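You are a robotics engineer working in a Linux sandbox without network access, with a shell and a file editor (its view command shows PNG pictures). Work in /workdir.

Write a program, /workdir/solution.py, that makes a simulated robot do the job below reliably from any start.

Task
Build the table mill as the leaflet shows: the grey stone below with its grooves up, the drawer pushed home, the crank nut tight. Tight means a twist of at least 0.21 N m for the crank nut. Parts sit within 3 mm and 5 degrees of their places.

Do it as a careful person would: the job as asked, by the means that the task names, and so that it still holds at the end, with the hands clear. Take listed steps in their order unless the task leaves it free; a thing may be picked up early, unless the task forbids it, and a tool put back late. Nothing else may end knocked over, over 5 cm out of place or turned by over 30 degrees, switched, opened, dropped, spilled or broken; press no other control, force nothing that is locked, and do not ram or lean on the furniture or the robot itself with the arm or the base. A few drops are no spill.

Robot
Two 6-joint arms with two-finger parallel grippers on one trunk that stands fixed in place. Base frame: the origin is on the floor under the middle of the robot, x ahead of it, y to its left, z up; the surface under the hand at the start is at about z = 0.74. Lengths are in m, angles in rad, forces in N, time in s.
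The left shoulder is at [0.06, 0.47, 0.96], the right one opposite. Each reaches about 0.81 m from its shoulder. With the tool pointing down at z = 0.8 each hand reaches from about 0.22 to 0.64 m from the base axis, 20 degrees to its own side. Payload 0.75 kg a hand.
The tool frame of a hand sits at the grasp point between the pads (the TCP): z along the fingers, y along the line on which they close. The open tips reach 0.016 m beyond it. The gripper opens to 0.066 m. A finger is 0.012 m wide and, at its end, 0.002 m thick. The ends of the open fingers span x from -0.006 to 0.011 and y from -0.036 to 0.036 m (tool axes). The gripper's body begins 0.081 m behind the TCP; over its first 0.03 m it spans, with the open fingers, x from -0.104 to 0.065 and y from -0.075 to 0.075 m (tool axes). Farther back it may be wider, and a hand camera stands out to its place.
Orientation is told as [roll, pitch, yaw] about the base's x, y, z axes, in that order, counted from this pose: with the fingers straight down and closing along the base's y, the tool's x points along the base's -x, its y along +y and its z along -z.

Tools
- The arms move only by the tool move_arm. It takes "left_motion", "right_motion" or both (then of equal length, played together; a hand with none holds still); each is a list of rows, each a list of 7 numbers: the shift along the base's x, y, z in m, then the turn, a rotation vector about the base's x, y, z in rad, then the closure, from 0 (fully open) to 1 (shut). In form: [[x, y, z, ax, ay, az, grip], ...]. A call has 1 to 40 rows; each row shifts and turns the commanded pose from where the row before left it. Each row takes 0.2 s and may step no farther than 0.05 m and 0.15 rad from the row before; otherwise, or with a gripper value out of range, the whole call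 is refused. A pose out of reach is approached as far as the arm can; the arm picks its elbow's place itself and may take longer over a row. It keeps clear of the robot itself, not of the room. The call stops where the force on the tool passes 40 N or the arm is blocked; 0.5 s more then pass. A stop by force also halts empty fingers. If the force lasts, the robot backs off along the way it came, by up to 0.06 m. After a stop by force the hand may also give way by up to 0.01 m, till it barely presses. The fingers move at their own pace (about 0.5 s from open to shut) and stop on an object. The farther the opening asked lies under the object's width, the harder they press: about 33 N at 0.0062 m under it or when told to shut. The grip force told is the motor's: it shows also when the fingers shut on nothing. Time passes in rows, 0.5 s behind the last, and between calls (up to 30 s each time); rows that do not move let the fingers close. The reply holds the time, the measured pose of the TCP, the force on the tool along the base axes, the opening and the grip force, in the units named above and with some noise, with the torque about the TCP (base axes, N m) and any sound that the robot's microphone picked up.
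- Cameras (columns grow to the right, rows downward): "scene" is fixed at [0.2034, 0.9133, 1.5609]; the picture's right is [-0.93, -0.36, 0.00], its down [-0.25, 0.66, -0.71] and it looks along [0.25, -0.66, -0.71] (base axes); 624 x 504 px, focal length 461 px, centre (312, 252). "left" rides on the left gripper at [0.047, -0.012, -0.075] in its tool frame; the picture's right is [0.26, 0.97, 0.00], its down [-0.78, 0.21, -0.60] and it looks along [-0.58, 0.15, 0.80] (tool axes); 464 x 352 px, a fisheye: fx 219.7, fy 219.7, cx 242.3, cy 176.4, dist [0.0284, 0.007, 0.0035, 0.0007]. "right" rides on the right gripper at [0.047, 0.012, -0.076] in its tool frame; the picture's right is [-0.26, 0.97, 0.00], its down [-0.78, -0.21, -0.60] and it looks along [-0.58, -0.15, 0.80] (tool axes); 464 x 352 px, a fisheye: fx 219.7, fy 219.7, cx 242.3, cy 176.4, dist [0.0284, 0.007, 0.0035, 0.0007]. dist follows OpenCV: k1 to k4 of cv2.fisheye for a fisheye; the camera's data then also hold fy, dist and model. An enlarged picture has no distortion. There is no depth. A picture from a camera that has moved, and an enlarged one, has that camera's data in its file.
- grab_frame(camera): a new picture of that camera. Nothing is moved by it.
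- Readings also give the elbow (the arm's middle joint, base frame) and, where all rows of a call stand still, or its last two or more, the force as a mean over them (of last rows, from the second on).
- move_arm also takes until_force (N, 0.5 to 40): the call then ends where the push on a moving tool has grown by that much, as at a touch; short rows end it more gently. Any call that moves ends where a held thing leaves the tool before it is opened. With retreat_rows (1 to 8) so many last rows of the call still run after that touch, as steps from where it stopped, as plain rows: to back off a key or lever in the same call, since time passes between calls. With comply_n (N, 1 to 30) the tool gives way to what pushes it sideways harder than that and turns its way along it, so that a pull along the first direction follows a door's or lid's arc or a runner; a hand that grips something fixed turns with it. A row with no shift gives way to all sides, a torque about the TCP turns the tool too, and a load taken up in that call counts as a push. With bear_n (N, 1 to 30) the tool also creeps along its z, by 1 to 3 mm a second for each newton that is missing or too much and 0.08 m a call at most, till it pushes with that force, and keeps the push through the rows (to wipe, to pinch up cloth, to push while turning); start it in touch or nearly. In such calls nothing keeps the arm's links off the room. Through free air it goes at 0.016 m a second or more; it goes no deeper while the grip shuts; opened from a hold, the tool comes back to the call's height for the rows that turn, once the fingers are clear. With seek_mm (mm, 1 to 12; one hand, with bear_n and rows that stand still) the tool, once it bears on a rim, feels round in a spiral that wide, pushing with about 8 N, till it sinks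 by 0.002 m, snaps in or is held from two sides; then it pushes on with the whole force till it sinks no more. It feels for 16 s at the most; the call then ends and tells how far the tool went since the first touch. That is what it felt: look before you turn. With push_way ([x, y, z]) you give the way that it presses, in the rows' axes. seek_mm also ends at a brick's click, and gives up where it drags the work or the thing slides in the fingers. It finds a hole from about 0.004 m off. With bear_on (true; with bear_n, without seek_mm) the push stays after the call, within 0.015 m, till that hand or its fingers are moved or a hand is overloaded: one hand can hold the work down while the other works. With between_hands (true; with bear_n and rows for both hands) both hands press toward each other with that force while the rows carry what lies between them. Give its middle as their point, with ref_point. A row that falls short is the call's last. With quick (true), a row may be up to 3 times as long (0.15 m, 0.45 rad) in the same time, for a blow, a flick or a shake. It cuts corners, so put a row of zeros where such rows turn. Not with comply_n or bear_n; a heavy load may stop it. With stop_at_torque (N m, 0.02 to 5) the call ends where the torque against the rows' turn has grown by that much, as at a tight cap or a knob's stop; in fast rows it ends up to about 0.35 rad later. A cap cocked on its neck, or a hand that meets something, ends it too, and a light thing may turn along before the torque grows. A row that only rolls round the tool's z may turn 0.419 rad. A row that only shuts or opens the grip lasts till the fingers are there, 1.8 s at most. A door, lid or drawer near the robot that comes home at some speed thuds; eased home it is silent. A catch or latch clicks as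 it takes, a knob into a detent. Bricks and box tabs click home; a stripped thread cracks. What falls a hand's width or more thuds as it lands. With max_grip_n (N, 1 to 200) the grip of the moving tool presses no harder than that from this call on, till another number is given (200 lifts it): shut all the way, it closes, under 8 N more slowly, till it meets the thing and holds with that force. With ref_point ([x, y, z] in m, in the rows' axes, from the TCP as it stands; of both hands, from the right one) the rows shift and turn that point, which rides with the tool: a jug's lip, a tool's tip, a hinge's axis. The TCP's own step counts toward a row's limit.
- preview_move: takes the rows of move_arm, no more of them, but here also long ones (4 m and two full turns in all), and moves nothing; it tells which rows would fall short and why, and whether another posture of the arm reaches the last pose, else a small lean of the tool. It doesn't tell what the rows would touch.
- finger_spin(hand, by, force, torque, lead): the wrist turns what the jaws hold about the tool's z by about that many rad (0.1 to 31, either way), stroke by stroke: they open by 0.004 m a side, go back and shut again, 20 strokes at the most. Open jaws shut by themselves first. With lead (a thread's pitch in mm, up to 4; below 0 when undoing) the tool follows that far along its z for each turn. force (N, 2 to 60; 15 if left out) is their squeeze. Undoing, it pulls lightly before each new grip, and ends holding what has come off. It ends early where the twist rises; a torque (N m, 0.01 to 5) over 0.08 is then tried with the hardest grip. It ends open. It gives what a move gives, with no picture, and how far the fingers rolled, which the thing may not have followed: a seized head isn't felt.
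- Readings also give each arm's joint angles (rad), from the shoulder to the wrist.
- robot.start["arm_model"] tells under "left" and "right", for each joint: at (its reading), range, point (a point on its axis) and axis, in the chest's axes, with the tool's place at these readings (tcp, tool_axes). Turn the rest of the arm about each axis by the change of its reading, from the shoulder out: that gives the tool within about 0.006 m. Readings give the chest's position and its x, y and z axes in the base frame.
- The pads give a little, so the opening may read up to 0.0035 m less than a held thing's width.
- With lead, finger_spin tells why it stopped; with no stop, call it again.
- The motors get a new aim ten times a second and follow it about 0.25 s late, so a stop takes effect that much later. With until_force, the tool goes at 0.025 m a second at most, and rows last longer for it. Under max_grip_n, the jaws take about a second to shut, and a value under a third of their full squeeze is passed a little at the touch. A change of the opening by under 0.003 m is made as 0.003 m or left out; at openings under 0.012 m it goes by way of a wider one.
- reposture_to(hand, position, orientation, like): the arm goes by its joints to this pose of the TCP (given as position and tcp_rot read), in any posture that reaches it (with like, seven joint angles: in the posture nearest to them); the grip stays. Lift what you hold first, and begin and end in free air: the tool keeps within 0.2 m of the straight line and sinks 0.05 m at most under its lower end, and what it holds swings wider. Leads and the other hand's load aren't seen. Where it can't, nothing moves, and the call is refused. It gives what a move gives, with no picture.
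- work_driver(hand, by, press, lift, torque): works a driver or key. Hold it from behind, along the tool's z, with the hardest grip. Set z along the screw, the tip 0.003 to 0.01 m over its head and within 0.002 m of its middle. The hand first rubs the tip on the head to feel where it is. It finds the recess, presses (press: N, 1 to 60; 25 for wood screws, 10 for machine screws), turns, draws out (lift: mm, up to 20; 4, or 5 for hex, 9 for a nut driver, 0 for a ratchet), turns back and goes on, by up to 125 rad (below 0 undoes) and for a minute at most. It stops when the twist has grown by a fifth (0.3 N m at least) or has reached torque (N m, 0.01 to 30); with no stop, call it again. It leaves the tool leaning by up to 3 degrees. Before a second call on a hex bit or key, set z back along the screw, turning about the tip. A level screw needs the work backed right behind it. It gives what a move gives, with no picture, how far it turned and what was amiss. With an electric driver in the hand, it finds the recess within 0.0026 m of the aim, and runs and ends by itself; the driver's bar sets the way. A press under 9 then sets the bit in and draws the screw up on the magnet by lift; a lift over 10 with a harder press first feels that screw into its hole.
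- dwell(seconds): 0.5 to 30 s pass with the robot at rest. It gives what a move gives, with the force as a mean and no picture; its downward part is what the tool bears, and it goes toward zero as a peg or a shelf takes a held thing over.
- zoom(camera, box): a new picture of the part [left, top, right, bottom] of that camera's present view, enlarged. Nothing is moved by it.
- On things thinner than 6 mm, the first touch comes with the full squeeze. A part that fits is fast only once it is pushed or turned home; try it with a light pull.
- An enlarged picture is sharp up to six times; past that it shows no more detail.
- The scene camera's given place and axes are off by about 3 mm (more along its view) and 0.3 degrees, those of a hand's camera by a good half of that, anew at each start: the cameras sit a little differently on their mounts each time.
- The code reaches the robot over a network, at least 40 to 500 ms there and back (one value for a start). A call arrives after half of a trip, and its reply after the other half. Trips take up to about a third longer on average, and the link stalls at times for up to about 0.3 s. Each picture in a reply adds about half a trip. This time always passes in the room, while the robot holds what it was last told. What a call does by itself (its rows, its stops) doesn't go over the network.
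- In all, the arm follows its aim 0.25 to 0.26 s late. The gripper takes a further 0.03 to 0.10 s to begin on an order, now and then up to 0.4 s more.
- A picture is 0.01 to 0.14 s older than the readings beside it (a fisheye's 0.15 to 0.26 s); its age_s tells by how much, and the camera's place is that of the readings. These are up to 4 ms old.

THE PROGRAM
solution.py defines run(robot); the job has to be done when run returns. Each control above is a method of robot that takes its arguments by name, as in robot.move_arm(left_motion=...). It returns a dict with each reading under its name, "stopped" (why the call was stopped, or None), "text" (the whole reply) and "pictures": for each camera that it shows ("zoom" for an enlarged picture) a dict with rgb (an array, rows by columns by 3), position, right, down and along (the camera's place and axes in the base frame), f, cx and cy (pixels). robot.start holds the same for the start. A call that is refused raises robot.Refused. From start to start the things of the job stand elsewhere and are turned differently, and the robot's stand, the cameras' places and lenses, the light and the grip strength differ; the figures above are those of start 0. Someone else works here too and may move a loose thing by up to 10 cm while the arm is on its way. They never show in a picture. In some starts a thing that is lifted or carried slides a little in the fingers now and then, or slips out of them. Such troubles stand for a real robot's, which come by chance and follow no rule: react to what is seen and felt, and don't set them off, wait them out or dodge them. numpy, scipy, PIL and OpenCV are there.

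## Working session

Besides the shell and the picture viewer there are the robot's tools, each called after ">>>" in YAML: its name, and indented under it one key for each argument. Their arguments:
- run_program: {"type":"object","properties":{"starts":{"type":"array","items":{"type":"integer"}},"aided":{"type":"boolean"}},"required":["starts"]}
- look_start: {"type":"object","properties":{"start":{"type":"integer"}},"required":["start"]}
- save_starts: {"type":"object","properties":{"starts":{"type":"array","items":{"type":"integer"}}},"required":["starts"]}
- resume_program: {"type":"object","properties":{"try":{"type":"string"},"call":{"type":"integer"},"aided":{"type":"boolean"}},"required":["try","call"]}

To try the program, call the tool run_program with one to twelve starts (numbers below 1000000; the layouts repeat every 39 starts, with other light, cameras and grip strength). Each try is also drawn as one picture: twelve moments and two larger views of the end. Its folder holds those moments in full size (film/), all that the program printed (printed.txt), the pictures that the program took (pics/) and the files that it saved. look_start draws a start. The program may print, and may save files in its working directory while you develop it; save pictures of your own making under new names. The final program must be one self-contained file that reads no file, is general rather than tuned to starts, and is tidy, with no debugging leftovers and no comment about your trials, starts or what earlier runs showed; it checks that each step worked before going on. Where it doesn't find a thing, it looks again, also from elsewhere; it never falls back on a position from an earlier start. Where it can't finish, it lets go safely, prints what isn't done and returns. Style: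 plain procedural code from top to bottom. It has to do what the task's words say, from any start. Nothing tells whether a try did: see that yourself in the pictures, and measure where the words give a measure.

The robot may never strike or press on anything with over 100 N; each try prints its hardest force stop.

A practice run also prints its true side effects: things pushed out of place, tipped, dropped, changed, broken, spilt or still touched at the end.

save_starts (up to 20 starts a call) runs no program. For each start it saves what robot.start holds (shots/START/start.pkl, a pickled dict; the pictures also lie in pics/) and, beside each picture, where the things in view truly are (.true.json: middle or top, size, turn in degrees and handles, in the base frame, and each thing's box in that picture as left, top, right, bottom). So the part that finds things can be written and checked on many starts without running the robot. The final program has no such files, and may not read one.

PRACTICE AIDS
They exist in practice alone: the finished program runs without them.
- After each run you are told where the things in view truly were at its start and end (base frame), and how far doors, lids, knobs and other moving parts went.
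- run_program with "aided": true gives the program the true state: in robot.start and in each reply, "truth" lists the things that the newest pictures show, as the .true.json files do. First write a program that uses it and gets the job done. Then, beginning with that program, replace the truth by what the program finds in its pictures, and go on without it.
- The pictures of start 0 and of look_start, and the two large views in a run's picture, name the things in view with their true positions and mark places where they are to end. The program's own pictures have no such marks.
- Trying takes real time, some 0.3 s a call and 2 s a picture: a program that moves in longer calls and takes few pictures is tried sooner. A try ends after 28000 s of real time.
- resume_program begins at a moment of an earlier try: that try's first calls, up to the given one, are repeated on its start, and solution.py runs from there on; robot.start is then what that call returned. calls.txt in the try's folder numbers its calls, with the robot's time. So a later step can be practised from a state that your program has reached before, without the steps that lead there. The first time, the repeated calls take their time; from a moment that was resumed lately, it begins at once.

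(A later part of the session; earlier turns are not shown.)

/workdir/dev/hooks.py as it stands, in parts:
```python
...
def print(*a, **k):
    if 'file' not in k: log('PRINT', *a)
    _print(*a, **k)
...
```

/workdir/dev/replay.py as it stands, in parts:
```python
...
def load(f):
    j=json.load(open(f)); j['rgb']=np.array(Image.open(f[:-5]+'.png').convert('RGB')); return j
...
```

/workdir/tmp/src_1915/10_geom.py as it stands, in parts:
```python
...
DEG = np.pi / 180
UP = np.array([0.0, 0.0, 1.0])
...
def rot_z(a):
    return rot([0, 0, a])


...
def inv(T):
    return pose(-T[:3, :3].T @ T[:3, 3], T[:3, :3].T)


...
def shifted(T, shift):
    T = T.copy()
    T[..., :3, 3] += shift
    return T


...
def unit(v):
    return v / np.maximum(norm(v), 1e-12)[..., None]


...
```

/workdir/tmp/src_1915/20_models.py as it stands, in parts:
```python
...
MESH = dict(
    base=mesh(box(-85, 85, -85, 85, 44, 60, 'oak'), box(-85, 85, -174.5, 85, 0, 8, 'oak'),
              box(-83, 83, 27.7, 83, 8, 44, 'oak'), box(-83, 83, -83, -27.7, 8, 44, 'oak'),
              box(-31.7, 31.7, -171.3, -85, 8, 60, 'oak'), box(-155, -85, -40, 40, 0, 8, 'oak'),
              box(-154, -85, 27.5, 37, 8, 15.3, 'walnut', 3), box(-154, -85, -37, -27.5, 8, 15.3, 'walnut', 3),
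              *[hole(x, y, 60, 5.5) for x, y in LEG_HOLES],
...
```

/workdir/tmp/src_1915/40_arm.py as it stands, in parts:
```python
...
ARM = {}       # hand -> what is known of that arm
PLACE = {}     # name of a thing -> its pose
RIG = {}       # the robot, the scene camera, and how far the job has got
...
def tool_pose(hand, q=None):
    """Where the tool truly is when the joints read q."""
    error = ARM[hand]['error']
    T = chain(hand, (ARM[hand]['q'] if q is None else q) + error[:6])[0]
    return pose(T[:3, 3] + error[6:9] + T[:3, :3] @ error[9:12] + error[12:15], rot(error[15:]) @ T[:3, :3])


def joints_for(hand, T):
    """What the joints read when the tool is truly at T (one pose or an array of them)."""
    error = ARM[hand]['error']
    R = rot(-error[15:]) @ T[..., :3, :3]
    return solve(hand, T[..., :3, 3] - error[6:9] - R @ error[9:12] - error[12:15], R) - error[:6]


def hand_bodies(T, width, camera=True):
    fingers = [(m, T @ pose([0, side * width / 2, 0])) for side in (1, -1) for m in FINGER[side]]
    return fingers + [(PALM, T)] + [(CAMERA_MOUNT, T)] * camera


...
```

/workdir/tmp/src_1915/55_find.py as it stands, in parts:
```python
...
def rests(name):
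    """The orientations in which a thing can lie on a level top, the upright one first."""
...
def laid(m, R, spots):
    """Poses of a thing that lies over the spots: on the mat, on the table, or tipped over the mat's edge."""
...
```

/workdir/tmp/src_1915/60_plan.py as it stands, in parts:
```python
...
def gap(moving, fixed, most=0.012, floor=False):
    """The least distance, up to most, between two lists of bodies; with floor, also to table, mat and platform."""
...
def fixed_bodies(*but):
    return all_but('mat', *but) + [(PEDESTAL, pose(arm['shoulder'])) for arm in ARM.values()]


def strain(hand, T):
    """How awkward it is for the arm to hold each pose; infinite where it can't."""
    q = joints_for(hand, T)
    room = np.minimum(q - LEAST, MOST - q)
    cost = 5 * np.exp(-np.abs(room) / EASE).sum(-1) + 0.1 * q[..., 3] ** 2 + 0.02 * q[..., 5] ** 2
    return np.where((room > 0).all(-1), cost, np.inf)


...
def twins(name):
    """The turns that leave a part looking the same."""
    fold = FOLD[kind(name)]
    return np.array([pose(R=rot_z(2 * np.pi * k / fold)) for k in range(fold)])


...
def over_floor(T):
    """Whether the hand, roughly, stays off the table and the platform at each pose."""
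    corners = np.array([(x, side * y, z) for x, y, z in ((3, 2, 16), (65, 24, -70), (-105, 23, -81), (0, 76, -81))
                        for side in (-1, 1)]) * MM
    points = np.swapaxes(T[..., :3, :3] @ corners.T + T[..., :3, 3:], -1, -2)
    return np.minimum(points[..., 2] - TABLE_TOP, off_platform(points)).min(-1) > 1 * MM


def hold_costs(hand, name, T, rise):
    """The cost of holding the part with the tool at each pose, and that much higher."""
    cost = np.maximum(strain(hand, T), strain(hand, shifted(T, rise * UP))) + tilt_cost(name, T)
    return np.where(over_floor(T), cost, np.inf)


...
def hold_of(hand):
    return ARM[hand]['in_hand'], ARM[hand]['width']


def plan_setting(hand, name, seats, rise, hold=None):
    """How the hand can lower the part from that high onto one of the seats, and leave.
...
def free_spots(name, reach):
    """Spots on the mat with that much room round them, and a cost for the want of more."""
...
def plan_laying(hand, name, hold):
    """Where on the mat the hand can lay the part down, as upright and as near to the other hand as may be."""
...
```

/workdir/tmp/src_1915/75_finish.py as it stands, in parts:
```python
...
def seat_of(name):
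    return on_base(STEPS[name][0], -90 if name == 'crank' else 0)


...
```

>>> run_program:
  starts: [110,106,108,82,87,89,97,101,105,112]

```text
start 110: the program ran to its end; ended at 2751 s after 1484 calls; force stops 0; side effects: none; picture: runs/052_start110/film.png
truly, at the start (base frame, m): flour drawer middle [0.308, -0.028, 0.768], turned 179.0 degrees; bed stone middle [0.587, 0.339, 0.764], turned -98.0 degrees; mill spindle middle [0.35, 0.52, 0.784], turned -90.0 degrees; iron rynd middle [0.285, 0.332, 0.759], turned 112.0 degrees; runner stone middle [0.42, 0.327, 0.767], turned 46.0 degrees; stone case middle [0.534, 0.554, 0.789], turned -110.0 degrees; brass damsel middle [0.553, 0.421, 0.779], turned -22.0 degrees; turned leg middle [0.35, -0.165, 0.817], turned -90.0 degrees; turned leg middle [0.35, -0.215, 0.817], turned -90.0 degrees; turned leg middle [0.35, -0.265, 0.817], turned -90.0 degrees; turned leg middle [0.35, -0.315, 0.817], turned -90.0 degrees; hopper frame middle [0.487, -0.307, 0.758], turned -104.0 degrees; mill hopper middle [0.602, -0.136, 0.788], turned 175.0 degrees; hopper lid middle [0.455, -0.075, 0.767], turned -90.0 degrees; crank handle middle [0.315, 0.183, 0.775], turned -68.0 degrees; crank nut middle [0.36, 0.025, 0.761], turned -90.0 degrees
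truly, at the end (base frame, m): flour drawer middle [0.467, 0.154, 0.776], turned -90.0 degrees; stone case middle [0.524, 0.155, 0.849], turned -91.0 degrees; turned leg middle [0.593, 0.086, 0.862], turned -78.0 degrees; turned leg middle [0.593, 0.223, 0.862], turned -107.0 degrees; turned leg middle [0.457, 0.223, 0.862], turned 2.0 degrees; turned leg middle [0.456, 0.087, 0.862], turned -150.0 degrees; hopper frame middle [0.525, 0.155, 0.918], turned -90.0 degrees; mill hopper middle [0.525, 0.154, 0.946], turned -1.0 degrees; hopper lid middle [0.525, 0.155, 0.99], turned -91.0 degrees; crank handle middle [0.524, 0.006, 0.841], turned -92.0 degrees; crank nut middle [0.524, 0.015, 0.841], turned -136.0 degrees
Trying anew: the left arm stopped in row 1 (left hand): the held thing left the tool.
Trying anew: no hand can get at the spindle.
The mill is built and its nut is tight.

start 106: the program ran to its end; ended at 2478 s after 1484 calls; force stops 0; side effects: none; picture: runs/052_start106/film.png
truly, at the start (base frame, m): flour drawer middle [0.288, -0.123, 0.768], turned -17.0 degrees; bed stone middle [0.529, 0.369, 0.764], turned -106.0 degrees; mill spindle middle [0.35, 0.52, 0.784], turned -90.0 degrees; iron rynd middle [0.385, 0.457, 0.759], turned 129.0 degrees; runner stone middle [0.304, 0.215, 0.767], turned 92.0 degrees; stone case middle [0.589, 0.56, 0.787], turned 40.0 degrees; brass damsel middle [0.45, 0.481, 0.779], turned 157.0 degrees; turned leg middle [0.35, -0.165, 0.817], turned -90.0 degrees; turned leg middle [0.35, -0.215, 0.817], turned -90.0 degrees; turned leg middle [0.35, -0.265, 0.817], turned -90.0 degrees; turned leg middle [0.35, -0.315, 0.817], turned -90.0 degrees; hopper frame middle [0.581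, -0.279, 0.758], turned 171.0 degrees; mill hopper middle [0.581, -0.109, 0.788], turned -94.0 degrees; hopper lid middle [0.44, -0.106, 0.767], turned 176.0 degrees; crank handle middle [0.376, 0.342, 0.775], turned -48.0 degrees; crank nut middle [0.36, 0.025, 0.761], turned -90.0 degrees
truly, at the end (base frame, m): flour drawer middle [0.467, 0.153, 0.776], turned -90.0 degrees; runner stone middle [0.526, 0.154, 0.853], turned -134.0 degrees; stone case middle [0.526, 0.154, 0.849], turned 0.0 degrees; brass damsel middle [0.526, 0.154, 0.877], turned -173.0 degrees; turned leg middle [0.594, 0.222, 0.862], turned -105.0 degrees; turned leg middle [0.458, 0.222, 0.862], turned -136.0 degrees; turned leg middle [0.458, 0.086, 0.862], turned -151.0 degrees; hopper frame middle [0.526, 0.154, 0.918], turned -90.0 degrees; mill hopper middle [0.527, 0.154, 0.946], turned 90.0 degrees; hopper lid middle [0.527, 0.154, 0.99], turned 180.0 degrees; crank handle middle [0.526, 0.006, 0.841], turned -89.0 degrees; crank nut middle [0.525, 0.014, 0.841], turned -73.0 degrees
Trying anew: the hopper is not where it should be.
The mill is built and its nut is tight.

start 108: the program ran to its end; ended at 2262 s after 1550 calls; force stops 0; side effects: none; picture: runs/052_start108/film.png
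truly, at the start (base frame, m): flour drawer middle [0.295, -0.069, 0.768], turned 92.0 degrees; bed stone middle [0.542, 0.34, 0.764], turned -15.0 degrees; mill spindle middle [0.35, 0.52, 0.784], turned -90.0 degrees; iron rynd middle [0.316, 0.33, 0.759], turned 56.0 degrees; runner stone middle [0.415, 0.335, 0.767], turned -90.0 degrees; stone case middle [0.557, 0.55, 0.789], turned -178.0 degrees; brass damsel middle [0.485, 0.429, 0.779], turned 36.0 degrees; turned leg middle [0.35, -0.165, 0.817], turned -90.0 degrees; turned leg middle [0.35, -0.215, 0.817], turned -90.0 degrees; turned leg middle [0.35, -0.265, 0.817], turned -90.0 degrees; turned leg middle [0.35, -0.315, 0.817], turned -90.0 degrees; hopper frame middle [0.575, -0.299, 0.758], turned 165.0 degrees; mill hopper middle [0.565, -0.105, 0.788], turned -90.0 degrees; hopper lid middle [0.455, -0.075, 0.767], turned -90.0 degrees; crank handle middle [0.295, 0.224, 0.775], turned -106.0 degrees; crank nut middle [0.36, 0.025, 0.761], turned -90.0 degrees
truly, at the end (base frame, m): flour drawer middle [0.466, 0.154, 0.776], turned -90.0 degrees; runner stone middle [0.525, 0.155, 0.853], turned 165.0 degrees; stone case middle [0.525, 0.154, 0.849], turned 179.0 degrees; brass damsel middle [0.523, 0.155, 0.877], turned -85.0 degrees; turned leg middle [0.593, 0.221, 0.862], turned -106.0 degrees; turned leg middle [0.457, 0.222, 0.862], turned 0.0 degrees; turned leg middle [0.456, 0.087, 0.862], turned 59.0 degrees; hopper frame middle [0.524, 0.154, 0.918], turned -90.0 degrees; mill hopper middle [0.525, 0.154, 0.946], turned 0.0 degrees; hopper lid middle [0.525, 0.155, 0.99], turned -90.0 degrees; crank handle middle [0.523, 0.005, 0.841], turned -91.0 degrees; crank nut middle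 [0.523, 0.014, 0.841], turned -74.0 degrees
Trying anew: no hand can get at the rynd.
Trying anew: no hand can get at the rynd.
The mill is built and its nut is tight.

start 82: the program ran to its end; ended at 1552 s after 1206 calls; force stops 0; side effects: quern crank is still touched; picture: runs/052_start82/film.png
truly, at the start (base frame, m): flour drawer middle [0.306, 0.061, 0.768], turned 105.0 degrees; bed stone middle [0.612, 0.271, 0.764], turned -114.0 degrees; mill spindle middle [0.35, 0.47, 0.784], turned -90.0 degrees; iron rynd middle [0.405, 0.42, 0.759], turned 142.0 degrees; runner stone middle [0.415, 0.285, 0.767], turned -90.0 degrees; stone case middle [0.593, 0.461, 0.789], turned 51.0 degrees; brass damsel middle [0.413, 0.483, 0.779], turned -147.0 degrees; turned leg middle [0.35, -0.215, 0.817], turned -90.0 degrees; turned leg middle [0.35, -0.265, 0.817], turned -90.0 degrees; turned leg middle [0.35, -0.315, 0.817], turned -90.0 degrees; turned leg middle [0.35, -0.365, 0.817], turned -90.0 degrees; hopper frame middle [0.577, -0.344, 0.758], turned 79.0 degrees; mill hopper middle [0.582, -0.147, 0.788], turned -159.0 degrees; hopper lid middle [0.455, -0.125, 0.767], turned -90.0 degrees; crank handle middle [0.286, 0.22, 0.775], turned 89.0 degrees; crank nut middle [0.36, -0.025, 0.761], turned -90.0 degrees
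truly, at the end (base frame, m): flour drawer middle [0.467, 0.105, 0.776], turned -90.0 degrees; runner stone middle [0.525, 0.105, 0.853], turned 29.0 degrees; stone case middle [0.526, 0.105, 0.849], turned 45.0 degrees; turned leg middle [0.593, 0.037, 0.862], turned 1.0 degrees; turned leg middle [0.593, 0.173, 0.862], turned -104.0 degrees; turned leg middle [0.457, 0.173, 0.862], turned 13.0 degrees; turned leg middle [0.457, 0.037, 0.862], turned 29.0 degrees; hopper frame middle [0.525, 0.106, 0.918], turned -90.0 degrees; mill hopper middle [0.525, 0.106, 0.946], turned -90.0 degrees; hopper lid middle [0.455, -0.125, 0.767], turned -90.0 degrees; crank handle middle [0.286, 0.217, 0.825], turned 95.0 degrees; crank nut middle [0.36, -0.025, 0.761], turned -90.0 degrees; mill parts board middle [0.455, 0.06, 0.758], turned -90.0 degrees; mill frame middle [0.49, 0.06, 0.801], turned -90.0 degrees
Trying anew: there is no place to put the crank down.
Trying anew: there is no place to put the crank down.
Trying anew: there is no place to put the crank down.
Trying anew: there is no place to put the crank down.
Trying anew: there is no place to put the crank down.
Trying anew: there is no place to put the crank down.
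Trying anew: there is no place to put the crank down.
Trying anew: there is no place to put the crank down.
Trying anew: there is no place to put the crank down.
Not done: crank, lid, nut, tightening.

start 87: the program ran to its end; ended at 1943 s after 1460 calls; force stops 0; side effects: none; picture: runs/052_start87/film.png
truly, at the start (base frame, m): flour drawer middle [0.348, -0.08, 0.768], turned -90.0 degrees; bed stone middle [0.534, 0.357, 0.764], turned -176.0 degrees; mill spindle middle [0.35, 0.52, 0.784], turned -90.0 degrees; iron rynd middle [0.325, 0.585, 0.757], turned -68.0 degrees; runner stone middle [0.415, 0.335, 0.767], turned -90.0 degrees; stone case middle [0.59, 0.572, 0.786], turned -169.0 degrees; brass damsel middle [0.291, 0.223, 0.779], turned 143.0 degrees; turned leg middle [0.35, -0.165, 0.817], turned -90.0 degrees; turned leg middle [0.35, -0.215, 0.817], turned -90.0 degrees; turned leg middle [0.35, -0.265, 0.817], turned -90.0 degrees; turned leg middle [0.35, -0.315, 0.817], turned -90.0 degrees; hopper frame middle [0.513, -0.311, 0.758], turned 94.0 degrees; mill hopper middle [0.565, -0.105, 0.788], turned -90.0 degrees; hopper lid middle [0.455, -0.075, 0.767], turned -90.0 degrees; crank handle middle [0.436, 0.558, 0.775], turned 13.0 degrees; crank nut middle [0.36, 0.025, 0.761], turned -90.0 degrees
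truly, at the end (base frame, m): flour drawer middle [0.467, 0.156, 0.776], turned -90.0 degrees; runner stone middle [0.525, 0.155, 0.853], turned 2.0 degrees; stone case middle [0.524, 0.155, 0.849], turned 134.0 degrees; brass damsel middle [0.525, 0.154, 0.877], turned 55.0 degrees; turned leg middle [0.592, 0.086, 0.862], turned -31.0 degrees; turned leg middle [0.593, 0.223, 0.862], turned -105.0 degrees; turned leg middle [0.457, 0.223, 0.862], turned 76.0 degrees; turned leg middle [0.456, 0.087, 0.862], turned -150.0 degrees; hopper frame middle [0.524, 0.155, 0.918], turned -91.0 degrees; mill hopper middle [0.525, 0.155, 0.946], turned 89.0 degrees; hopper lid middle [0.525, 0.154, 0.99], turned -91.0 degrees; crank handle middle [0.524, 0.006, 0.841], turned -89.0 degrees; crank nut middle [0.524, 0.015, 0.841], turned -74.0 degrees
The mill is built and its nut is tight.

start 89: the program ran to its end; ended at 2215 s after 1544 calls; force stops 2, the hardest at 40 N; side effects: none; picture: runs/052_start89/film.png
truly, at the start (base frame, m): flour drawer middle [0.353, -0.488, 0.768], turned 180.0 degrees; bed stone middle [0.585, 0.18, 0.764], turned 46.0 degrees; mill spindle middle [0.4, 0.37, 0.784], turned -90.0 degrees; iron rynd middle [0.454, 0.416, 0.759], turned 1.0 degrees; runner stone middle [0.443, 0.25, 0.767], turned 178.0 degrees; stone case middle [0.593, 0.366, 0.789], turned 31.0 degrees; brass damsel middle [0.388, 0.423, 0.779], turned 3.0 degrees; turned leg middle [0.4, -0.315, 0.817], turned -90.0 degrees; turned leg middle [0.4, -0.365, 0.817], turned -90.0 degrees; turned leg middle [0.4, -0.415, 0.817], turned -90.0 degrees; turned leg middle [0.4, -0.465, 0.817], turned -90.0 degrees; hopper frame middle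 [0.592, -0.448, 0.758], turned -144.0 degrees; mill hopper middle [0.615, -0.255, 0.788], turned -90.0 degrees; hopper lid middle [0.481, -0.254, 0.767], turned -12.0 degrees; crank handle middle [0.335, 0.215, 0.775], turned -95.0 degrees; crank nut middle [0.41, -0.125, 0.761], turned -90.0 degrees
truly, at the end (base frame, m): flour drawer middle [0.515, 0.005, 0.776], turned -90.0 degrees; runner stone middle [0.575, 0.008, 0.853], turned -6.0 degrees; stone case middle [0.573, 0.007, 0.849], turned 89.0 degrees; brass damsel middle [0.574, 0.007, 0.877], turned 123.0 degrees; turned leg middle [0.641, -0.062, 0.862], turned 1.0 degrees; turned leg middle [0.641, 0.075, 0.862], turned 1.0 degrees; turned leg middle [0.505, 0.074, 0.862], turned 30.0 degrees; turned leg middle [0.505, -0.061, 0.862], turned -134.0 degrees; hopper frame middle [0.574, 0.007, 0.918], turned -89.0 degrees; mill hopper middle [0.573, 0.006, 0.946], turned -89.0 degrees; hopper lid middle [0.572, 0.007, 0.99], turned 90.0 degrees; crank handle middle [0.573, -0.142, 0.841], turned -91.0 degrees; crank nut middle [0.574, -0.134, 0.841], turned -133.0 degrees
Trying anew: the runner is not where it should be.
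Trying anew: the left arm stopped in row 3 (left hand): the force on the tool passed its limit at 40 N (the readings are from after the stop).
Trying anew: the left arm stopped in row 3 (left hand): the force on the tool passed its limit at 40 N (the readings are from after the stop).
The mill is built and its nut is tight.

start 97: the program ran to its end; ended at 1999 s after 1416 calls; force stops 0; side effects: none; picture: runs/052_start97/film.png
truly, at the start (base frame, m): flour drawer middle [0.348, -0.08, 0.768], turned -90.0 degrees; bed stone middle [0.575, 0.355, 0.764], turned 158.0 degrees; mill spindle middle [0.35, 0.52, 0.784], turned -90.0 degrees; iron rynd middle [0.31, 0.176, 0.759], turned -5.0 degrees; runner stone middle [0.415, 0.335, 0.767], turned -90.0 degrees; stone case middle [0.545, 0.495, 0.789], turned -90.0 degrees; brass damsel middle [0.532, 0.614, 0.749], turned 179.0 degrees; turned leg middle [0.35, -0.165, 0.817], turned -90.0 degrees; turned leg middle [0.35, -0.215, 0.817], turned -90.0 degrees; turned leg middle [0.35, -0.265, 0.817], turned -90.0 degrees; turned leg middle [0.35, -0.315, 0.817], turned -90.0 degrees; hopper frame middle [0.523, -0.29, 0.758], turned 53.0 degrees; mill hopper middle [0.62, -0.096, 0.788], turned -1.0 degrees; hopper lid middle [0.455, -0.075, 0.767], turned -90.0 degrees; crank handle middle [0.287, 0.499, 0.775], turned 101.0 degrees; crank nut middle [0.36, 0.025, 0.761], turned -90.0 degrees
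truly, at the end (base frame, m): flour drawer middle [0.467, 0.156, 0.776], turned -90.0 degrees; runner stone middle [0.525, 0.155, 0.853], turned 16.0 degrees; stone case middle [0.525, 0.155, 0.849], turned -90.0 degrees; brass damsel middle [0.524, 0.154, 0.877], turned 48.0 degrees; turned leg middle [0.592, 0.086, 0.862], turned -47.0 degrees; turned leg middle [0.594, 0.222, 0.862], turned -90.0 degrees; turned leg middle [0.457, 0.223, 0.862], turned -139.0 degrees; turned leg middle [0.456, 0.086, 0.862], turned -150.0 degrees; hopper frame middle [0.524, 0.154, 0.918], turned 90.0 degrees; mill hopper middle [0.523, 0.154, 0.946], turned 89.0 degrees; hopper lid middle [0.524, 0.153, 0.99], turned -90.0 degrees; crank handle middle [0.524, 0.007, 0.841], turned -92.0 degrees; crank nut middle [0.525, 0.015, 0.841], turned -130.0 degrees
The mill is built and its nut is tight.

start 101: the program ran to its end; ended at 2504 s after 1480 calls; force stops 0; side effects: none; picture: runs/052_start101/film.png
truly, at the start (base frame, m): flour drawer middle [0.3, 0.182, 0.768], turned 54.0 degrees; bed stone middle [0.571, 0.351, 0.764], turned -58.0 degrees; mill spindle middle [0.35, 0.52, 0.784], turned -90.0 degrees; iron rynd middle [0.319, 0.47, 0.759], turned 80.0 degrees; runner stone middle [0.415, 0.335, 0.767], turned -90.0 degrees; stone case middle [0.584, 0.532, 0.789], turned 72.0 degrees; brass damsel middle [0.375, 0.577, 0.779], turned 128.0 degrees; turned leg middle [0.35, -0.165, 0.817], turned -90.0 degrees; turned leg middle [0.35, -0.215, 0.817], turned -90.0 degrees; turned leg middle [0.35, -0.265, 0.817], turned -90.0 degrees; turned leg middle [0.35, -0.315, 0.817], turned -90.0 degrees; hopper frame middle [0.484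, -0.269, 0.758], turned -109.0 degrees; mill hopper middle [0.695, -0.082, 0.778], turned 18.0 degrees; hopper lid middle [0.455, -0.075, 0.767], turned -90.0 degrees; crank handle middle [0.282, 0.316, 0.775], turned -77.0 degrees; crank nut middle [0.36, 0.025, 0.761], turned -90.0 degrees
truly, at the end (base frame, m): flour drawer middle [0.467, 0.156, 0.776], turned -90.0 degrees; iron rynd middle [0.525, 0.154, 0.843], turned 156.0 degrees; runner stone middle [0.525, 0.154, 0.853], turned 151.0 degrees; stone case middle [0.525, 0.155, 0.849], turned 135.0 degrees; brass damsel middle [0.525, 0.154, 0.877], turned 158.0 degrees; turned leg middle [0.593, 0.086, 0.862], turned -29.0 degrees; turned leg middle [0.594, 0.222, 0.862], turned -102.0 degrees; turned leg middle [0.458, 0.222, 0.862], turned -134.0 degrees; turned leg middle [0.457, 0.087, 0.862], turned 60.0 degrees; hopper frame middle [0.526, 0.154, 0.918], turned -90.0 degrees; mill hopper middle [0.526, 0.153, 0.946], turned -180.0 degrees; hopper lid middle [0.527, 0.154, 0.99], turned -90.0 degrees; crank handle middle [0.524, 0.006, 0.841], turned -90.0 degrees; crank nut middle [0.525, 0.015, 0.841], turned -134.0 degrees
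Trying anew: the left arm stopped in row 11 (left hand): the held thing left the tool.
The mill is built and its nut is tight.

start 105: the program ran to its end; ended at 2770 s after 1635 calls; force stops 0; side effects: none; picture: runs/052_start105/film.png
truly, at the start (base frame, m): flour drawer middle [0.336, -0.119, 0.768], turned -35.0 degrees; bed stone middle [0.662, 0.28, 0.764], turned 4.0 degrees; mill spindle middle [0.4, 0.47, 0.784], turned -90.0 degrees; iron rynd middle [0.368, 0.391, 0.759], turned -164.0 degrees; runner stone middle [0.41, 0.287, 0.767], turned -107.0 degrees; stone case middle [0.617, 0.454, 0.789], turned 44.0 degrees; brass damsel middle [0.446, 0.515, 0.779], turned 9.0 degrees; turned leg middle [0.4, -0.215, 0.817], turned -90.0 degrees; turned leg middle [0.4, -0.265, 0.817], turned -90.0 degrees; turned leg middle [0.4, -0.315, 0.817], turned -90.0 degrees; turned leg middle [0.4, -0.365, 0.817], turned -90.0 degrees; hopper frame middle [0.58, -0.377, 0.758], turned 34.0 degrees; mill hopper middle [0.646, -0.144, 0.788], turned 3.0 degrees; hopper lid middle [0.505, -0.125, 0.767], turned -90.0 degrees; crank handle middle [0.308, 0.497, 0.766], turned -93.0 degrees; crank nut middle [0.41, -0.025, 0.761], turned -90.0 degrees
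truly, at the end (base frame, m): flour drawer middle [0.518, 0.104, 0.776], turned -90.0 degrees; runner stone middle [0.576, 0.104, 0.853], turned -14.0 degrees; stone case middle [0.577, 0.104, 0.849], turned -46.0 degrees; turned leg middle [0.644, 0.171, 0.862], turned -105.0 degrees; turned leg middle [0.508, 0.172, 0.862], turned 9.0 degrees; turned leg middle [0.508, 0.036, 0.862], turned 12.0 degrees; hopper frame middle [0.577, 0.103, 0.918], turned 90.0 degrees; mill hopper middle [0.577, 0.104, 0.946], turned 90.0 degrees; hopper lid middle [0.577, 0.105, 0.99], turned -90.0 degrees; crank handle middle [0.575, -0.045, 0.841], turned -92.0 degrees; crank nut middle [0.575, -0.036, 0.841], turned -130.0 degrees
The mill is built and its nut is tight.

start 112: the program ran to its end; ended at 2377 s after 1544 calls; force stops 0; side effects: none; picture: runs/052_start112/film.png
truly, at the start (base frame, m): flour drawer middle [0.282, -0.081, 0.768], turned -179.0 degrees; bed stone middle [0.611, 0.347, 0.764], turned -71.0 degrees; mill spindle middle [0.35, 0.52, 0.784], turned -90.0 degrees; iron rynd middle [0.274, 0.456, 0.757], turned -114.0 degrees; runner stone middle [0.415, 0.335, 0.767], turned -90.0 degrees; stone case middle [0.519, 0.593, 0.787], turned -103.0 degrees; brass damsel middle [0.287, 0.573, 0.779], turned 30.0 degrees; turned leg middle [0.35, -0.165, 0.817], turned -90.0 degrees; turned leg middle [0.35, -0.215, 0.817], turned -90.0 degrees; turned leg middle [0.35, -0.265, 0.817], turned -90.0 degrees; turned leg middle [0.35, -0.315, 0.817], turned -90.0 degrees; hopper frame middle [0.492, -0.304, 0.758], turned -116.0 degrees; mill hopper middle [0.582, -0.107, 0.788], turned 159.0 degrees; hopper lid middle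 [0.455, -0.075, 0.767], turned -90.0 degrees; crank handle middle [0.316, 0.336, 0.775], turned -90.0 degrees; crank nut middle [0.36, 0.025, 0.761], turned -90.0 degrees
truly, at the end (base frame, m): flour drawer middle [0.467, 0.154, 0.776], turned -90.0 degrees; runner stone middle [0.525, 0.154, 0.853], turned 165.0 degrees; stone case middle [0.524, 0.155, 0.849], turned 135.0 degrees; brass damsel middle [0.526, 0.155, 0.877], turned 107.0 degrees; turned leg middle [0.593, 0.087, 0.862], turned -30.0 degrees; turned leg middle [0.593, 0.222, 0.862], turned -90.0 degrees; turned leg middle [0.457, 0.223, 0.862], turned -1.0 degrees; turned leg middle [0.457, 0.086, 0.862], turned 29.0 degrees; hopper frame middle [0.526, 0.155, 0.918], turned -90.0 degrees; mill hopper middle [0.525, 0.154, 0.946], turned -90.0 degrees; hopper lid middle [0.524, 0.154, 0.99], turned -90.0 degrees; crank handle middle [0.524, 0.006, 0.841], turned -91.0 degrees; crank nut middle [0.525, 0.014, 0.841], turned -133.0 degrees
The mill is built and its nut is tight.
```

```bash
cd /workdir; tail -45 runs/052_start82/log.txt | cut -c1-200 | head -5; grep -n "mount crank" runs/052_start82/log.txt; awk '/> mount crank/{f=1} f' runs/052_start82/log.txt | head -50 | cut -c1-200
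```

```text
[1155 1518 272]  measure lid True score 0.81 s:0.83/160 s:0.83/139 s:0.76/47 s:0.80/138 moved [0.1 -0.2 -0.2 -0.1 0.3 -0.4]
[1155 1518 272] > mount crank
[1157 1518 272]  all_in_place (2) True
[1157 1518 273]  > put_away left
[1157 1518 273]   ! Setback there is no place to put the crank down
935:[1058 1443 244] > mount crank
963:[1091 1484 259] > mount crank
975:[1107 1493 263] > mount crank
987:[1123 1502 266] > mount crank
999:[1139 1511 268] > mount crank
1011:[1155 1518 272] > mount crank
1022:[1171 1527 275] > mount crank
1033:[1187 1535 279] > mount crank
1044:[1203 1544 282] > mount crank
[1058 1443 244] > mount crank
[1060 1443 244]  all_in_place (2) True
[1060 1443 251]  plan_fetching (0) crank 22.6 left tilt 0 camz 0.0 w 25.8 at [-2.2 -1.3 19]
[1060 1443 251]  > take crank 0.045
[1061 1459 252]   travel (1) left [-1.9 0.9 -3.3 5.5 1.3 8.3]
[1062 1459 252]   calibrate left True score 0.56/553 [-0.7 -1 0 -3.2 0.5 -2.9] r [-0.7 -0.8 0 -3 0.7 -2.8]
[1063 1459 253]   measure crank True score 0.57 l:0.52/275 s:0.61/300 moved [-0.3 0.4 0.3 -2.5 -0.7 0.7]
[1064 1463 253]   settle (1) left [-0.5 1 0.6 5.8 0.2 11.6]
[1066 1465 253]   slide (2) left left -1.9 [0.3 -0.7 1.9 -0.6 -3.7 8.9] [-0.6 1.7 2.6]
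[1067 1465 253]   calibrate left True score 0.57/487 [-0.2 -0.4 0.2 -1.2 0.4 -1.3] r [-0.7 -0.9 0.2 -3.2 0.8 -3.1]
[1067 1465 254]   measure crank True score 0.48 l:0.48/300 moved [0.2 0.2 0 -2.3 1.5 -8]
[1067 1465 254]   settle (0) left [1.3 -0.5 -0.3 -1.4 -1.6 2.1]
[1070 1470 254]   slide (3) left left -1.0 [0.6 -0.8 1.1 -6.7 -5.5 1.2] [-2.5 3.5 3.3]
[1070 1470 254]   settle (0) left [0.6 -0.8 1.1 -6.7 -5.5 1.2]
[1071 1471 254]   set_opening (1) left 0.0 -> 23.5
[1075 1477 254]   slide (4) left left -0.7 [0.5 -0.6 -0.7 -14.1 -11.3 -1.8] [2 -1.6 -6.8]
[1076 1477 254]   calibrate left True score 0.60/381 [-0.4 -0.3 0.1 -1.4 0 -1.3] r [-0.6 -0.7 0.2 -2.6 0.3 -2.4]
[1077 1477 256]   measure crank True score 0.51 l:0.51/300 s:0.52/261 moved [0 -1.3 0.7 -6.1 -7.4 99.3]
[1077 1477 256]  > put_away left
[1077 1477 257]   ! Setback there is no place to put the crank down
[1077 1477 257]  ! Setback there is no place to put the crank down
[1077 1477 257] PRINT Trying anew: there is no place to put the crank down.
[1077 1477 257] > take_stock
[1078 1484 257]  travel (1) right [-2.5 1.8 -2.3 -5.4 -3.6 6.1]
[1079 1484 257]  check_base 0.65/700 [0.1 -0.1 1]
[1081 1484 257]  calibrate left True score 0.60/383 [-0.3 -0.2 -0.1 -0.6 0.5 0] r [-0.8 -0.8 0.1 -2.9 0.8 -2.2]
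[1082 1484 259]  measure crank True score 0.52 l:0.50/300 s:0.55/263 moved [0.1 0.1 -0.1 -0.7 2 1.7]
[1091 1484 259]  measure lid True score 0.81 s:0.83/157 s:0.83/139 s:0.78/47 s:0.79/138 moved [-0.1 -0.2 -0.2 -0.2 -0.9 0.8]
[1091 1484 259] > mount crank
[1093 1484 259]  all_in_place (2) True
[1093 1484 260]  > put_away left
[1093 1484 260]   ! Setback there is no place to put the crank down
[1093 1484 260]  ! Setback there is no place to put the crank down
[1093 1484 260] PRINT Trying anew: there is no place to put the crank down.
[1093 1484 260] > take_stock
[1094 1493 260]  travel (1) right [-1.1 -1.3 3.5 11 -2.2 0.9]
[1095 1493 260]  check_base 0.65/700 [0 0 0]
[1097 1493 261]  calibrate left True score 0.61/382 [0 -0.1 0 -0.7 0 -0.4] r [-0.7 -0.9 0.1 -3.3 0.6 -2.4]
[1098 1493 263]  measure crank True score 0.53 l:0.51/300 s:0.55/259 moved [0 0 0 -0.2 -1.1 0.4]
[1107 1493 263]  measure lid True score 0.80 s:0.82/158 s:0.82/140 s:0.78/47 s:0.80/136 moved [0.1 -0.2 -0.2 -0.2 -0.3 0.3]
[1107 1493 263] > mount crank
[1109 1493 263]  all_in_place (2) True
[1109 1493 263]  > put_away left
[1109 1493 264]   ! Setback there is no place to put the crank down
[1109 1493 264]  ! Setback there is no place to put the crank down
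[1109 1493 264] PRINT Trying anew: there is no place to put the crank down.
[1109 1493 264] > take_stock
[1110 1502 264]  travel (1) right [0.4 2.7 -1.6 -2.3 4 1]
[1111 1502 264]  check_base 0.64/700 [0 0 0.4]
[1113 1502 264]  calibrate left True score 0.61/385 [-0.1 -0.1 0 -0.4 0 -0.1] r [-0.7 -0.9 0.1 -3.3 0.5 -2.2]
```

View /workdir/runs/052_start82/film.png

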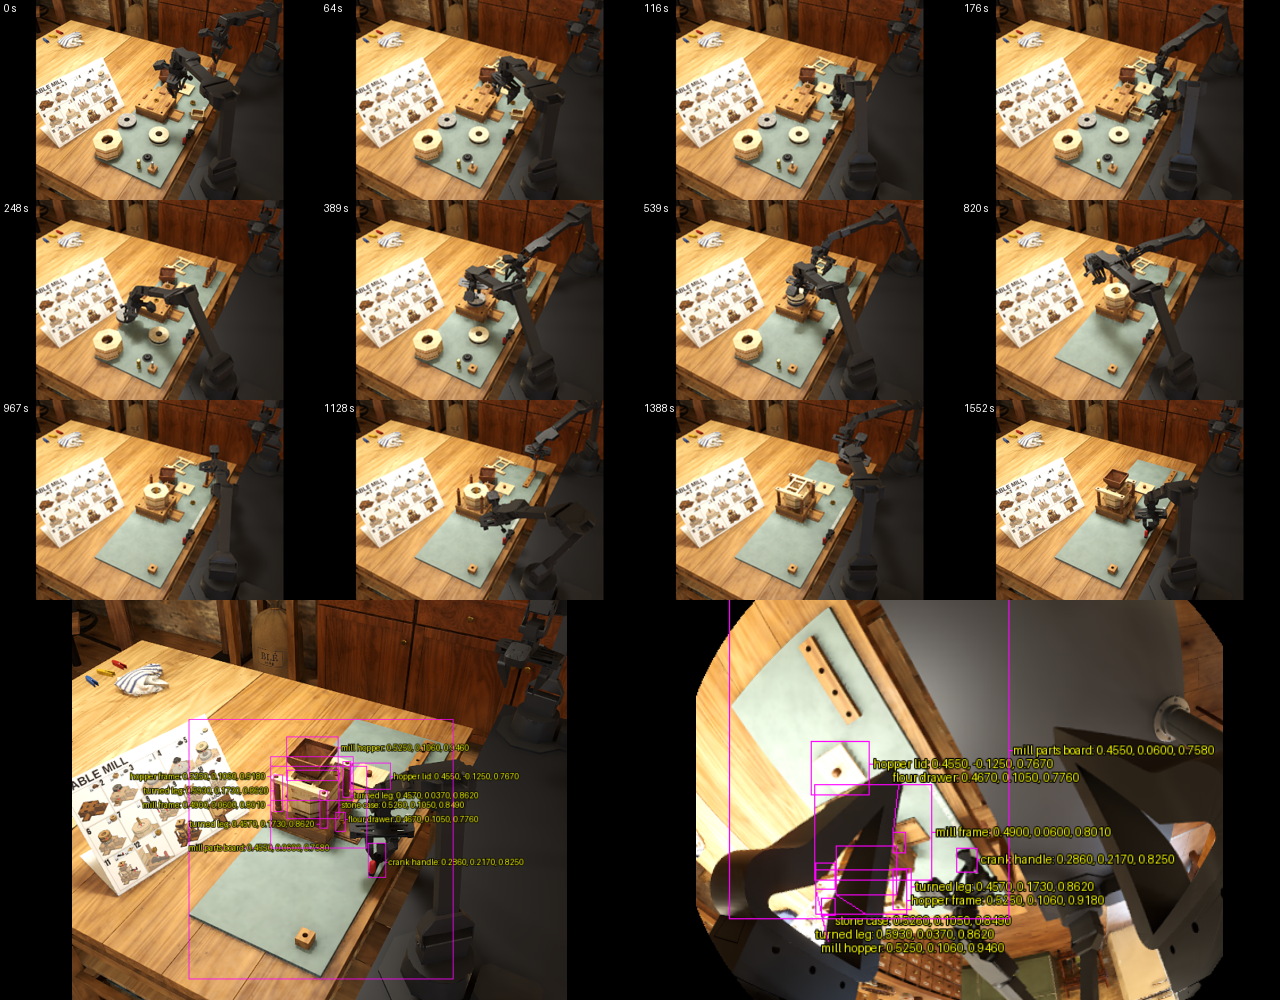

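```bash
cd /workdir; export OMP_NUM_THREADS=1 OPENBLAS_NUM_THREADS=1; ls runs/052_start82/dbg/*.pkl | tail -22 | head -6; cat > tmp/s1.py <<'E'
import glob, pickle, sys
exec(''.join(open(f).read() for f in sorted(glob.glob('/workdir/src/*.py'))))
np.set_printoptions(precision=2, suppress=True, linewidth=200)
def restore(path):
    s = pickle.load(open(path, 'rb')); ARM.update(s['ARM']); PLACE.update(s['PLACE']); RIG.update(s['RIG'])
E
cat > tmp/s2.py <<'E'
exec(open('/workdir/tmp/s1.py').read())
restore('/workdir/runs/052_start82/dbg/state_1077.pkl')
hand='left'; name='crank'; a=ARM[hand]
print(a['in_hand'], a['width'])
part=(MESH['crank'], PLACE['crank']); T=tool_pose(hand)
for spare in (0.011,0.007,0.004):
    op=a['width']+spare
    print(spare,[round(gap([b],[part])*1e3,1) for b in hand_bodies(T,op)])
    for L in (0.045,0.0765):
      for away in L*np.array([unit(UP-T[:3,2]),UP,-T[:3,2]]):
        print([round(gap(hand_bodies(shifted(T,s*away),op),[part])*1e3,1) for s in (0.15,.4,.7,1)])
seats=seat_of(name)@twins(name)
print(plan_setting(hand,name,seats,0.052))
print(plan_laying(hand,name,hold_of(hand))[0])
m=MESH['crank']
spots,cr=free_spots(name,m['radius']+0.01); print(len(spots), m['radius'])
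E
python3 tmp/s2.py
```

```text
runs/052_start82/dbg/state_483.pkl
runs/052_start82/dbg/state_499.pkl
runs/052_start82/dbg/state_54.pkl
runs/052_start82/dbg/state_576.pkl
runs/052_start82/dbg/state_578.pkl
runs/052_start82/dbg/state_597.pkl
[[ 0.91  0.41  0.02 -0.  ]
 [ 0.41 -0.91 -0.    0.  ]
 [ 0.01  0.01 -1.    0.02]
 [ 0.    0.    0.    1.  ]] 0.0235
0.011 [np.float64(3.7), 12.0, np.float64(4.1), 12.0, 12.0, 12.0]
[np.float64(3.7), np.float64(6.3), 12.0, 12.0]
[np.float64(3.7), np.float64(6.2), 12.0, 12.0]
[np.float64(3.7), np.float64(6.3), 12.0, 12.0]
[np.float64(3.8), 12.0, 12.0, 12.0]
[np.float64(3.7), 12.0, 12.0, 12.0]
[np.float64(3.8), 12.0, 12.0, 12.0]
0.007 [np.float64(1.7), 12.0, np.float64(2.2), 12.0, 12.0, 12.0]
[np.float64(1.8), np.float64(5.2), 12.0, 12.0]
[np.float64(1.8), np.float64(5.2), 12.0, 12.0]
[np.float64(1.8), np.float64(5.2), 12.0, 12.0]
[np.float64(1.8), 12.0, 12.0, 12.0]
[np.float64(1.7), 12.0, 12.0, 12.0]
[np.float64(1.8), 12.0, 12.0, 12.0]
0.004 [np.float64(0.3), 12.0, np.float64(0.8), 12.0, 12.0, 12.0]
[np.float64(0.4), np.float64(4.8), 12.0, 12.0]
[np.float64(0.4), np.float64(4.8), 12.0, 12.0]
[np.float64(0.4), np.float64(4.8), 12.0, 12.0]
[np.float64(0.4), 12.0, 12.0, 12.0]
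[np.float64(0.3), 12.0, 12.0, 12.0]
[np.float64(0.5), 12.0, 12.0, 12.0]
(inf, None)
inf
73 0.05681982116678963
```

```bash
cd /workdir; for s in 110 106 108 89 101; do echo "== $s"; grep -n "PRINT" runs/052_start$s/log.txt | cut -c1-150; done; grep -n -E "push_drawer" runs/052_start*/log.txt | cut -c1-120
```

```text
== 110
202:[206 418 90] PRINT Trying anew: the left arm stopped in row 1 (left hand): the held thing left the tool.
239:[231 482 114] PRINT Trying anew: no hand can get at the spindle.
1492:[1484 2750 338] PRINT The mill is built and its nut is tight.
== 106
906:[927 1448 230] PRINT Trying anew: the hopper is not where it should be.
1516:[1484 2478 325] PRINT The mill is built and its nut is tight.
== 108
342:[305 531 160] PRINT Trying anew: no hand can get at the rynd.
409:[353 635 193] PRINT Trying anew: no hand can get at the rynd.
1637:[1550 2262 411] PRINT The mill is built and its nut is tight.
== 89
339:[343 510 99] PRINT Trying anew: the runner is not where it should be.
380:[385 577 110] PRINT Trying anew: the left arm stopped in row 3 (left hand): the force on the tool passed its limit at 40 N (the readings are from 
405:[414 607 114] PRINT Trying anew: the left arm stopped in row 3 (left hand): the force on the tool passed its limit at 40 N (the readings are from 
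1518:[1544 2215 302] PRINT The mill is built and its nut is tight.
== 101
356:[348 632 127] PRINT Trying anew: the left arm stopped in row 11 (left hand): the held thing left the tool.
1500:[1480 2504 327] PRINT The mill is built and its nut is tight.
runs/052_start101/log.txt:119:[97 242 77] > push_drawer left 0.07432141884977217
runs/052_start105/log.txt:146:[137 282 65] > push_drawer left 0.07441951460648169
runs/052_start106/log.txt:103:[82 201 52] > push_drawer left 0.07480256368606086
runs/052_start108/log.txt:154:[115 280 104] > push_drawer left 0.0753771246087225
runs/052_start110/log.txt:95:[82 192 51] > push_drawer left 0.04466369155547669
runs/052_start110/log.txt:107:[105 226 53] > push_drawer left 0.024003709560834814
runs/052_start112/log.txt:103:[90 194 58] > push_drawer left 0.07245156195366785
runs/052_start82/log.txt:93:[84 169 51] > push_drawer left 0.07513057726402912
runs/052_start87/log.txt:93:[83 166 52] > push_drawer left 0.07401706182903726
runs/052_start89/log.txt:147:[143 239 61] > push_drawer left 0.07637961692158028
runs/052_start97/log.txt:130:[118 270 93] > push_drawer left 0.0767777311270058
```

```bash
cd /workdir; export OMP_NUM_THREADS=1 OPENBLAS_NUM_THREADS=1; cat > tmp/s2.py <<'E'
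exec(open('/workdir/tmp/s1.py').read())
restore('/workdir/runs/052_start82/dbg/state_1077.pkl')
hand='left'; name='crank'; a=ARM[hand]
seats=seat_of(name)@twins(name)
T=seats@inv(a['in_hand'])
print('seat', hold_costs(hand,name,T,0.052), joints_for(hand,T))
m=MESH['crank']
spots,cr=free_spots(name,m['radius']+0.01); print(len(spots))
lies = rests(name) + [PLACE[name][:3, :3]]
print(len(lies)); print([np.round(l[2],2) for l in lies])
seats = np.array([laid(m, rot_z(yaw * DEG) @ lie, spots) for lie in lies for yaw in range(0, 360, 30)])
c=hold_costs(hand, name, seats @ inv(a['in_hand']), 0.05)
print(np.isfinite(c).sum(1))
T=seats@inv(a['in_hand'])
print(np.isfinite(strain(hand,T)).sum(1)); print(over_floor(T).sum(1))
i,k=np.unravel_index(c.argmin(),c.shape); T=T[i,k]; print(T, seats[i,k])
others=fixed_bodies(name)
print(gap(hand_bodies(T,0.0345),others,floor=True), [gap([b],[],floor=True) for b in hand_bodies(T,0.0345)])
print(plan_setting(hand,name,seats[i,k:k+1],0.05))
E
python3 tmp/s2.py; grep -n "def rests" -A32 src/55_find.py
```

```text
seat [inf] [[-0.82  1.27  0.2   0.    1.67 -2.79]]
73
10
[array([-0.,  0.,  1.]), array([ 0.33, -0.11, -0.94]), array([ 0.22,  0.53, -0.82]), array([ 0.22, -0.53, -0.82]), array([ 0.95, -0.31,  0.  ]), array([-0.11, -0.99, -0.  ]), array([0.95, 0.31, 0.  ]), array([-0.11,  0.99, -0.  ]), array([-1.,  0.,  0.]), array([0., 0., 1.])]
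[50 50 50 50 50 50 50 50 50 50 41 27  0  0  0  0  0  0  0  0  0  0  0  0  0  0  0  0  0  0  0  0  0  0  0  0  0  0  0  0  0  0  0  0  0  0  0  0  0  0  0  0  0  0  0  0  0  0  0  0  0  0  0  0  0  0
  0  0  0  0  0  0  0  0  0  0  0  0  0  0  0  0  0  0  0  0  0  0  0  0  0  0  0  0  0  0  0  6 25 47 45 12 27 12 14  7  0  0 50 50 50 50 50 50 50 33 36 50 50 50]
[50 50 50 50 50 50 50 50 50 50 41 29  0  0  0  0  0  0  0  0  0  0  0  0  0  0  0  0  0  0  0  0  0  0  0  0  0  0  0  0  0  0  0  0  0  0  0  0  6 48 49 30  4  0  0  0 15 30 50 47 34 50 21 20 50 39
  8  0  0  0  3 15 50 49 26  1  0  0  0 15 32 50 41 11  3  0  0  0  5 18 36 49  8 35 50 30  0  9 26 47 45 13 28 25 15  8  0  0 50 50 50 50 50 50 50 33 36 50 50 50]
[73 73 73 73 73 73 73 73 73 73 73 73  0  0  0  0  0  0  0  0  0  0  0  0  0  0  0  0  0  0  0  0  0  0  0  0  0  0  0  0  0  0  0  0  0  0  0  0  0  0  0  0  0  0  0  0  0  0  0  0  0  0  0  0  0  0
  0  0  0  0  0  0  0  0  0  0  0  0  0  0  0  0  0  0  0  0  0  0  0  0  0  0  0  0  0  0 73 73 73 73 73 73 73 73 73 73 73 73 73 73 73 73 73 73 73 73 73 73 73 73]
[[-1.    0.03 -0.02  0.49]
 [ 0.03  1.   -0.    0.43]
 [ 0.02 -0.   -1.    0.77]
 [ 0.    0.    0.    1.  ]] [[-0.9  -0.43  0.    0.49]
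 [ 0.43 -0.9   0.    0.43]
 [ 0.    0.    1.    0.75]
 [ 0.    0.    0.    1.  ]]
0.0008261203156786026 [np.float64(0.0008261203156786026), 0.012, np.float64(0.0009947202956680171), 0.012, 0.012, 0.012]
(inf, None)
21:def rests(name):
22-    """The orientations in which a thing can lie on a level top, the upright one first."""
23-    m = MESH[kind(name)]
24-    planes = ConvexHull(m['V']).equations
25-    feet = m['mass_centre'] - planes[:, :3] * (planes @ np.r_[m['mass_centre'], 1])[:, None]
26-    steady = (feet @ planes[:, :3].T + planes[:, 3]).max(1) < 1e-6
27-    downs = [-UP]
28-    for down in planes[steady, :3]:
29-        if (twins(name)[:, :3, :3] @ down @ np.transpose(downs)).max() < np.cos(15 * DEG):
30-            downs.append(down)
31-    return [turn_between(unit(down + [1e-6, 0, 0]), -UP) for down in downs]
32-
33-
34-def laid(m, R, spots):
35-    """Poses of a thing that lies over the spots: on the mat, on the table, or tipped over the mat's edge."""
36-    V = (m['V'] - m['mass_centre']) @ R.T
37-    height = -V[:, 2].min()
38-    out = beyond_mat(spots)
39-    foot = norm(out)[:, None] + unit(out) @ V[V[:, 2] < 3 * MM - height].T
40-    off = norm(out) > 0
41-    tipped = off & (foot.min(1) < 0)
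42-    angle = tipped * np.arcsin((MAT_TOP - TABLE_TOP) / np.maximum(foot.max(1), 0.02))
43-    tip = Rotation.from_rotvec(np.cross(UP, unit(out)) * angle[:, None]).as_matrix()
44-    T = np.tile(np.eye(4), (len(spots), 1, 1))
45-    T[:, :3, :3] = tip @ R
46-    T[:, :3, 3] = spots - out + (tip @ (out + height * UP - R @ m['mass_centre'])[..., None])[..., 0]
47-    T[off & ~tipped, 2, 3] -= MAT_TOP - TABLE_TOP
48-    return T
49-
50-
51-def mill_heights(spots, reach):
52-    """How high over the mat the mill is, at most, within that reach of each spot."""
53-    points = np.concatenate([apply(T, dots(m, 8 * MM)) for m, T in bodies_of(['base'] + RIG['mounted'])])
```

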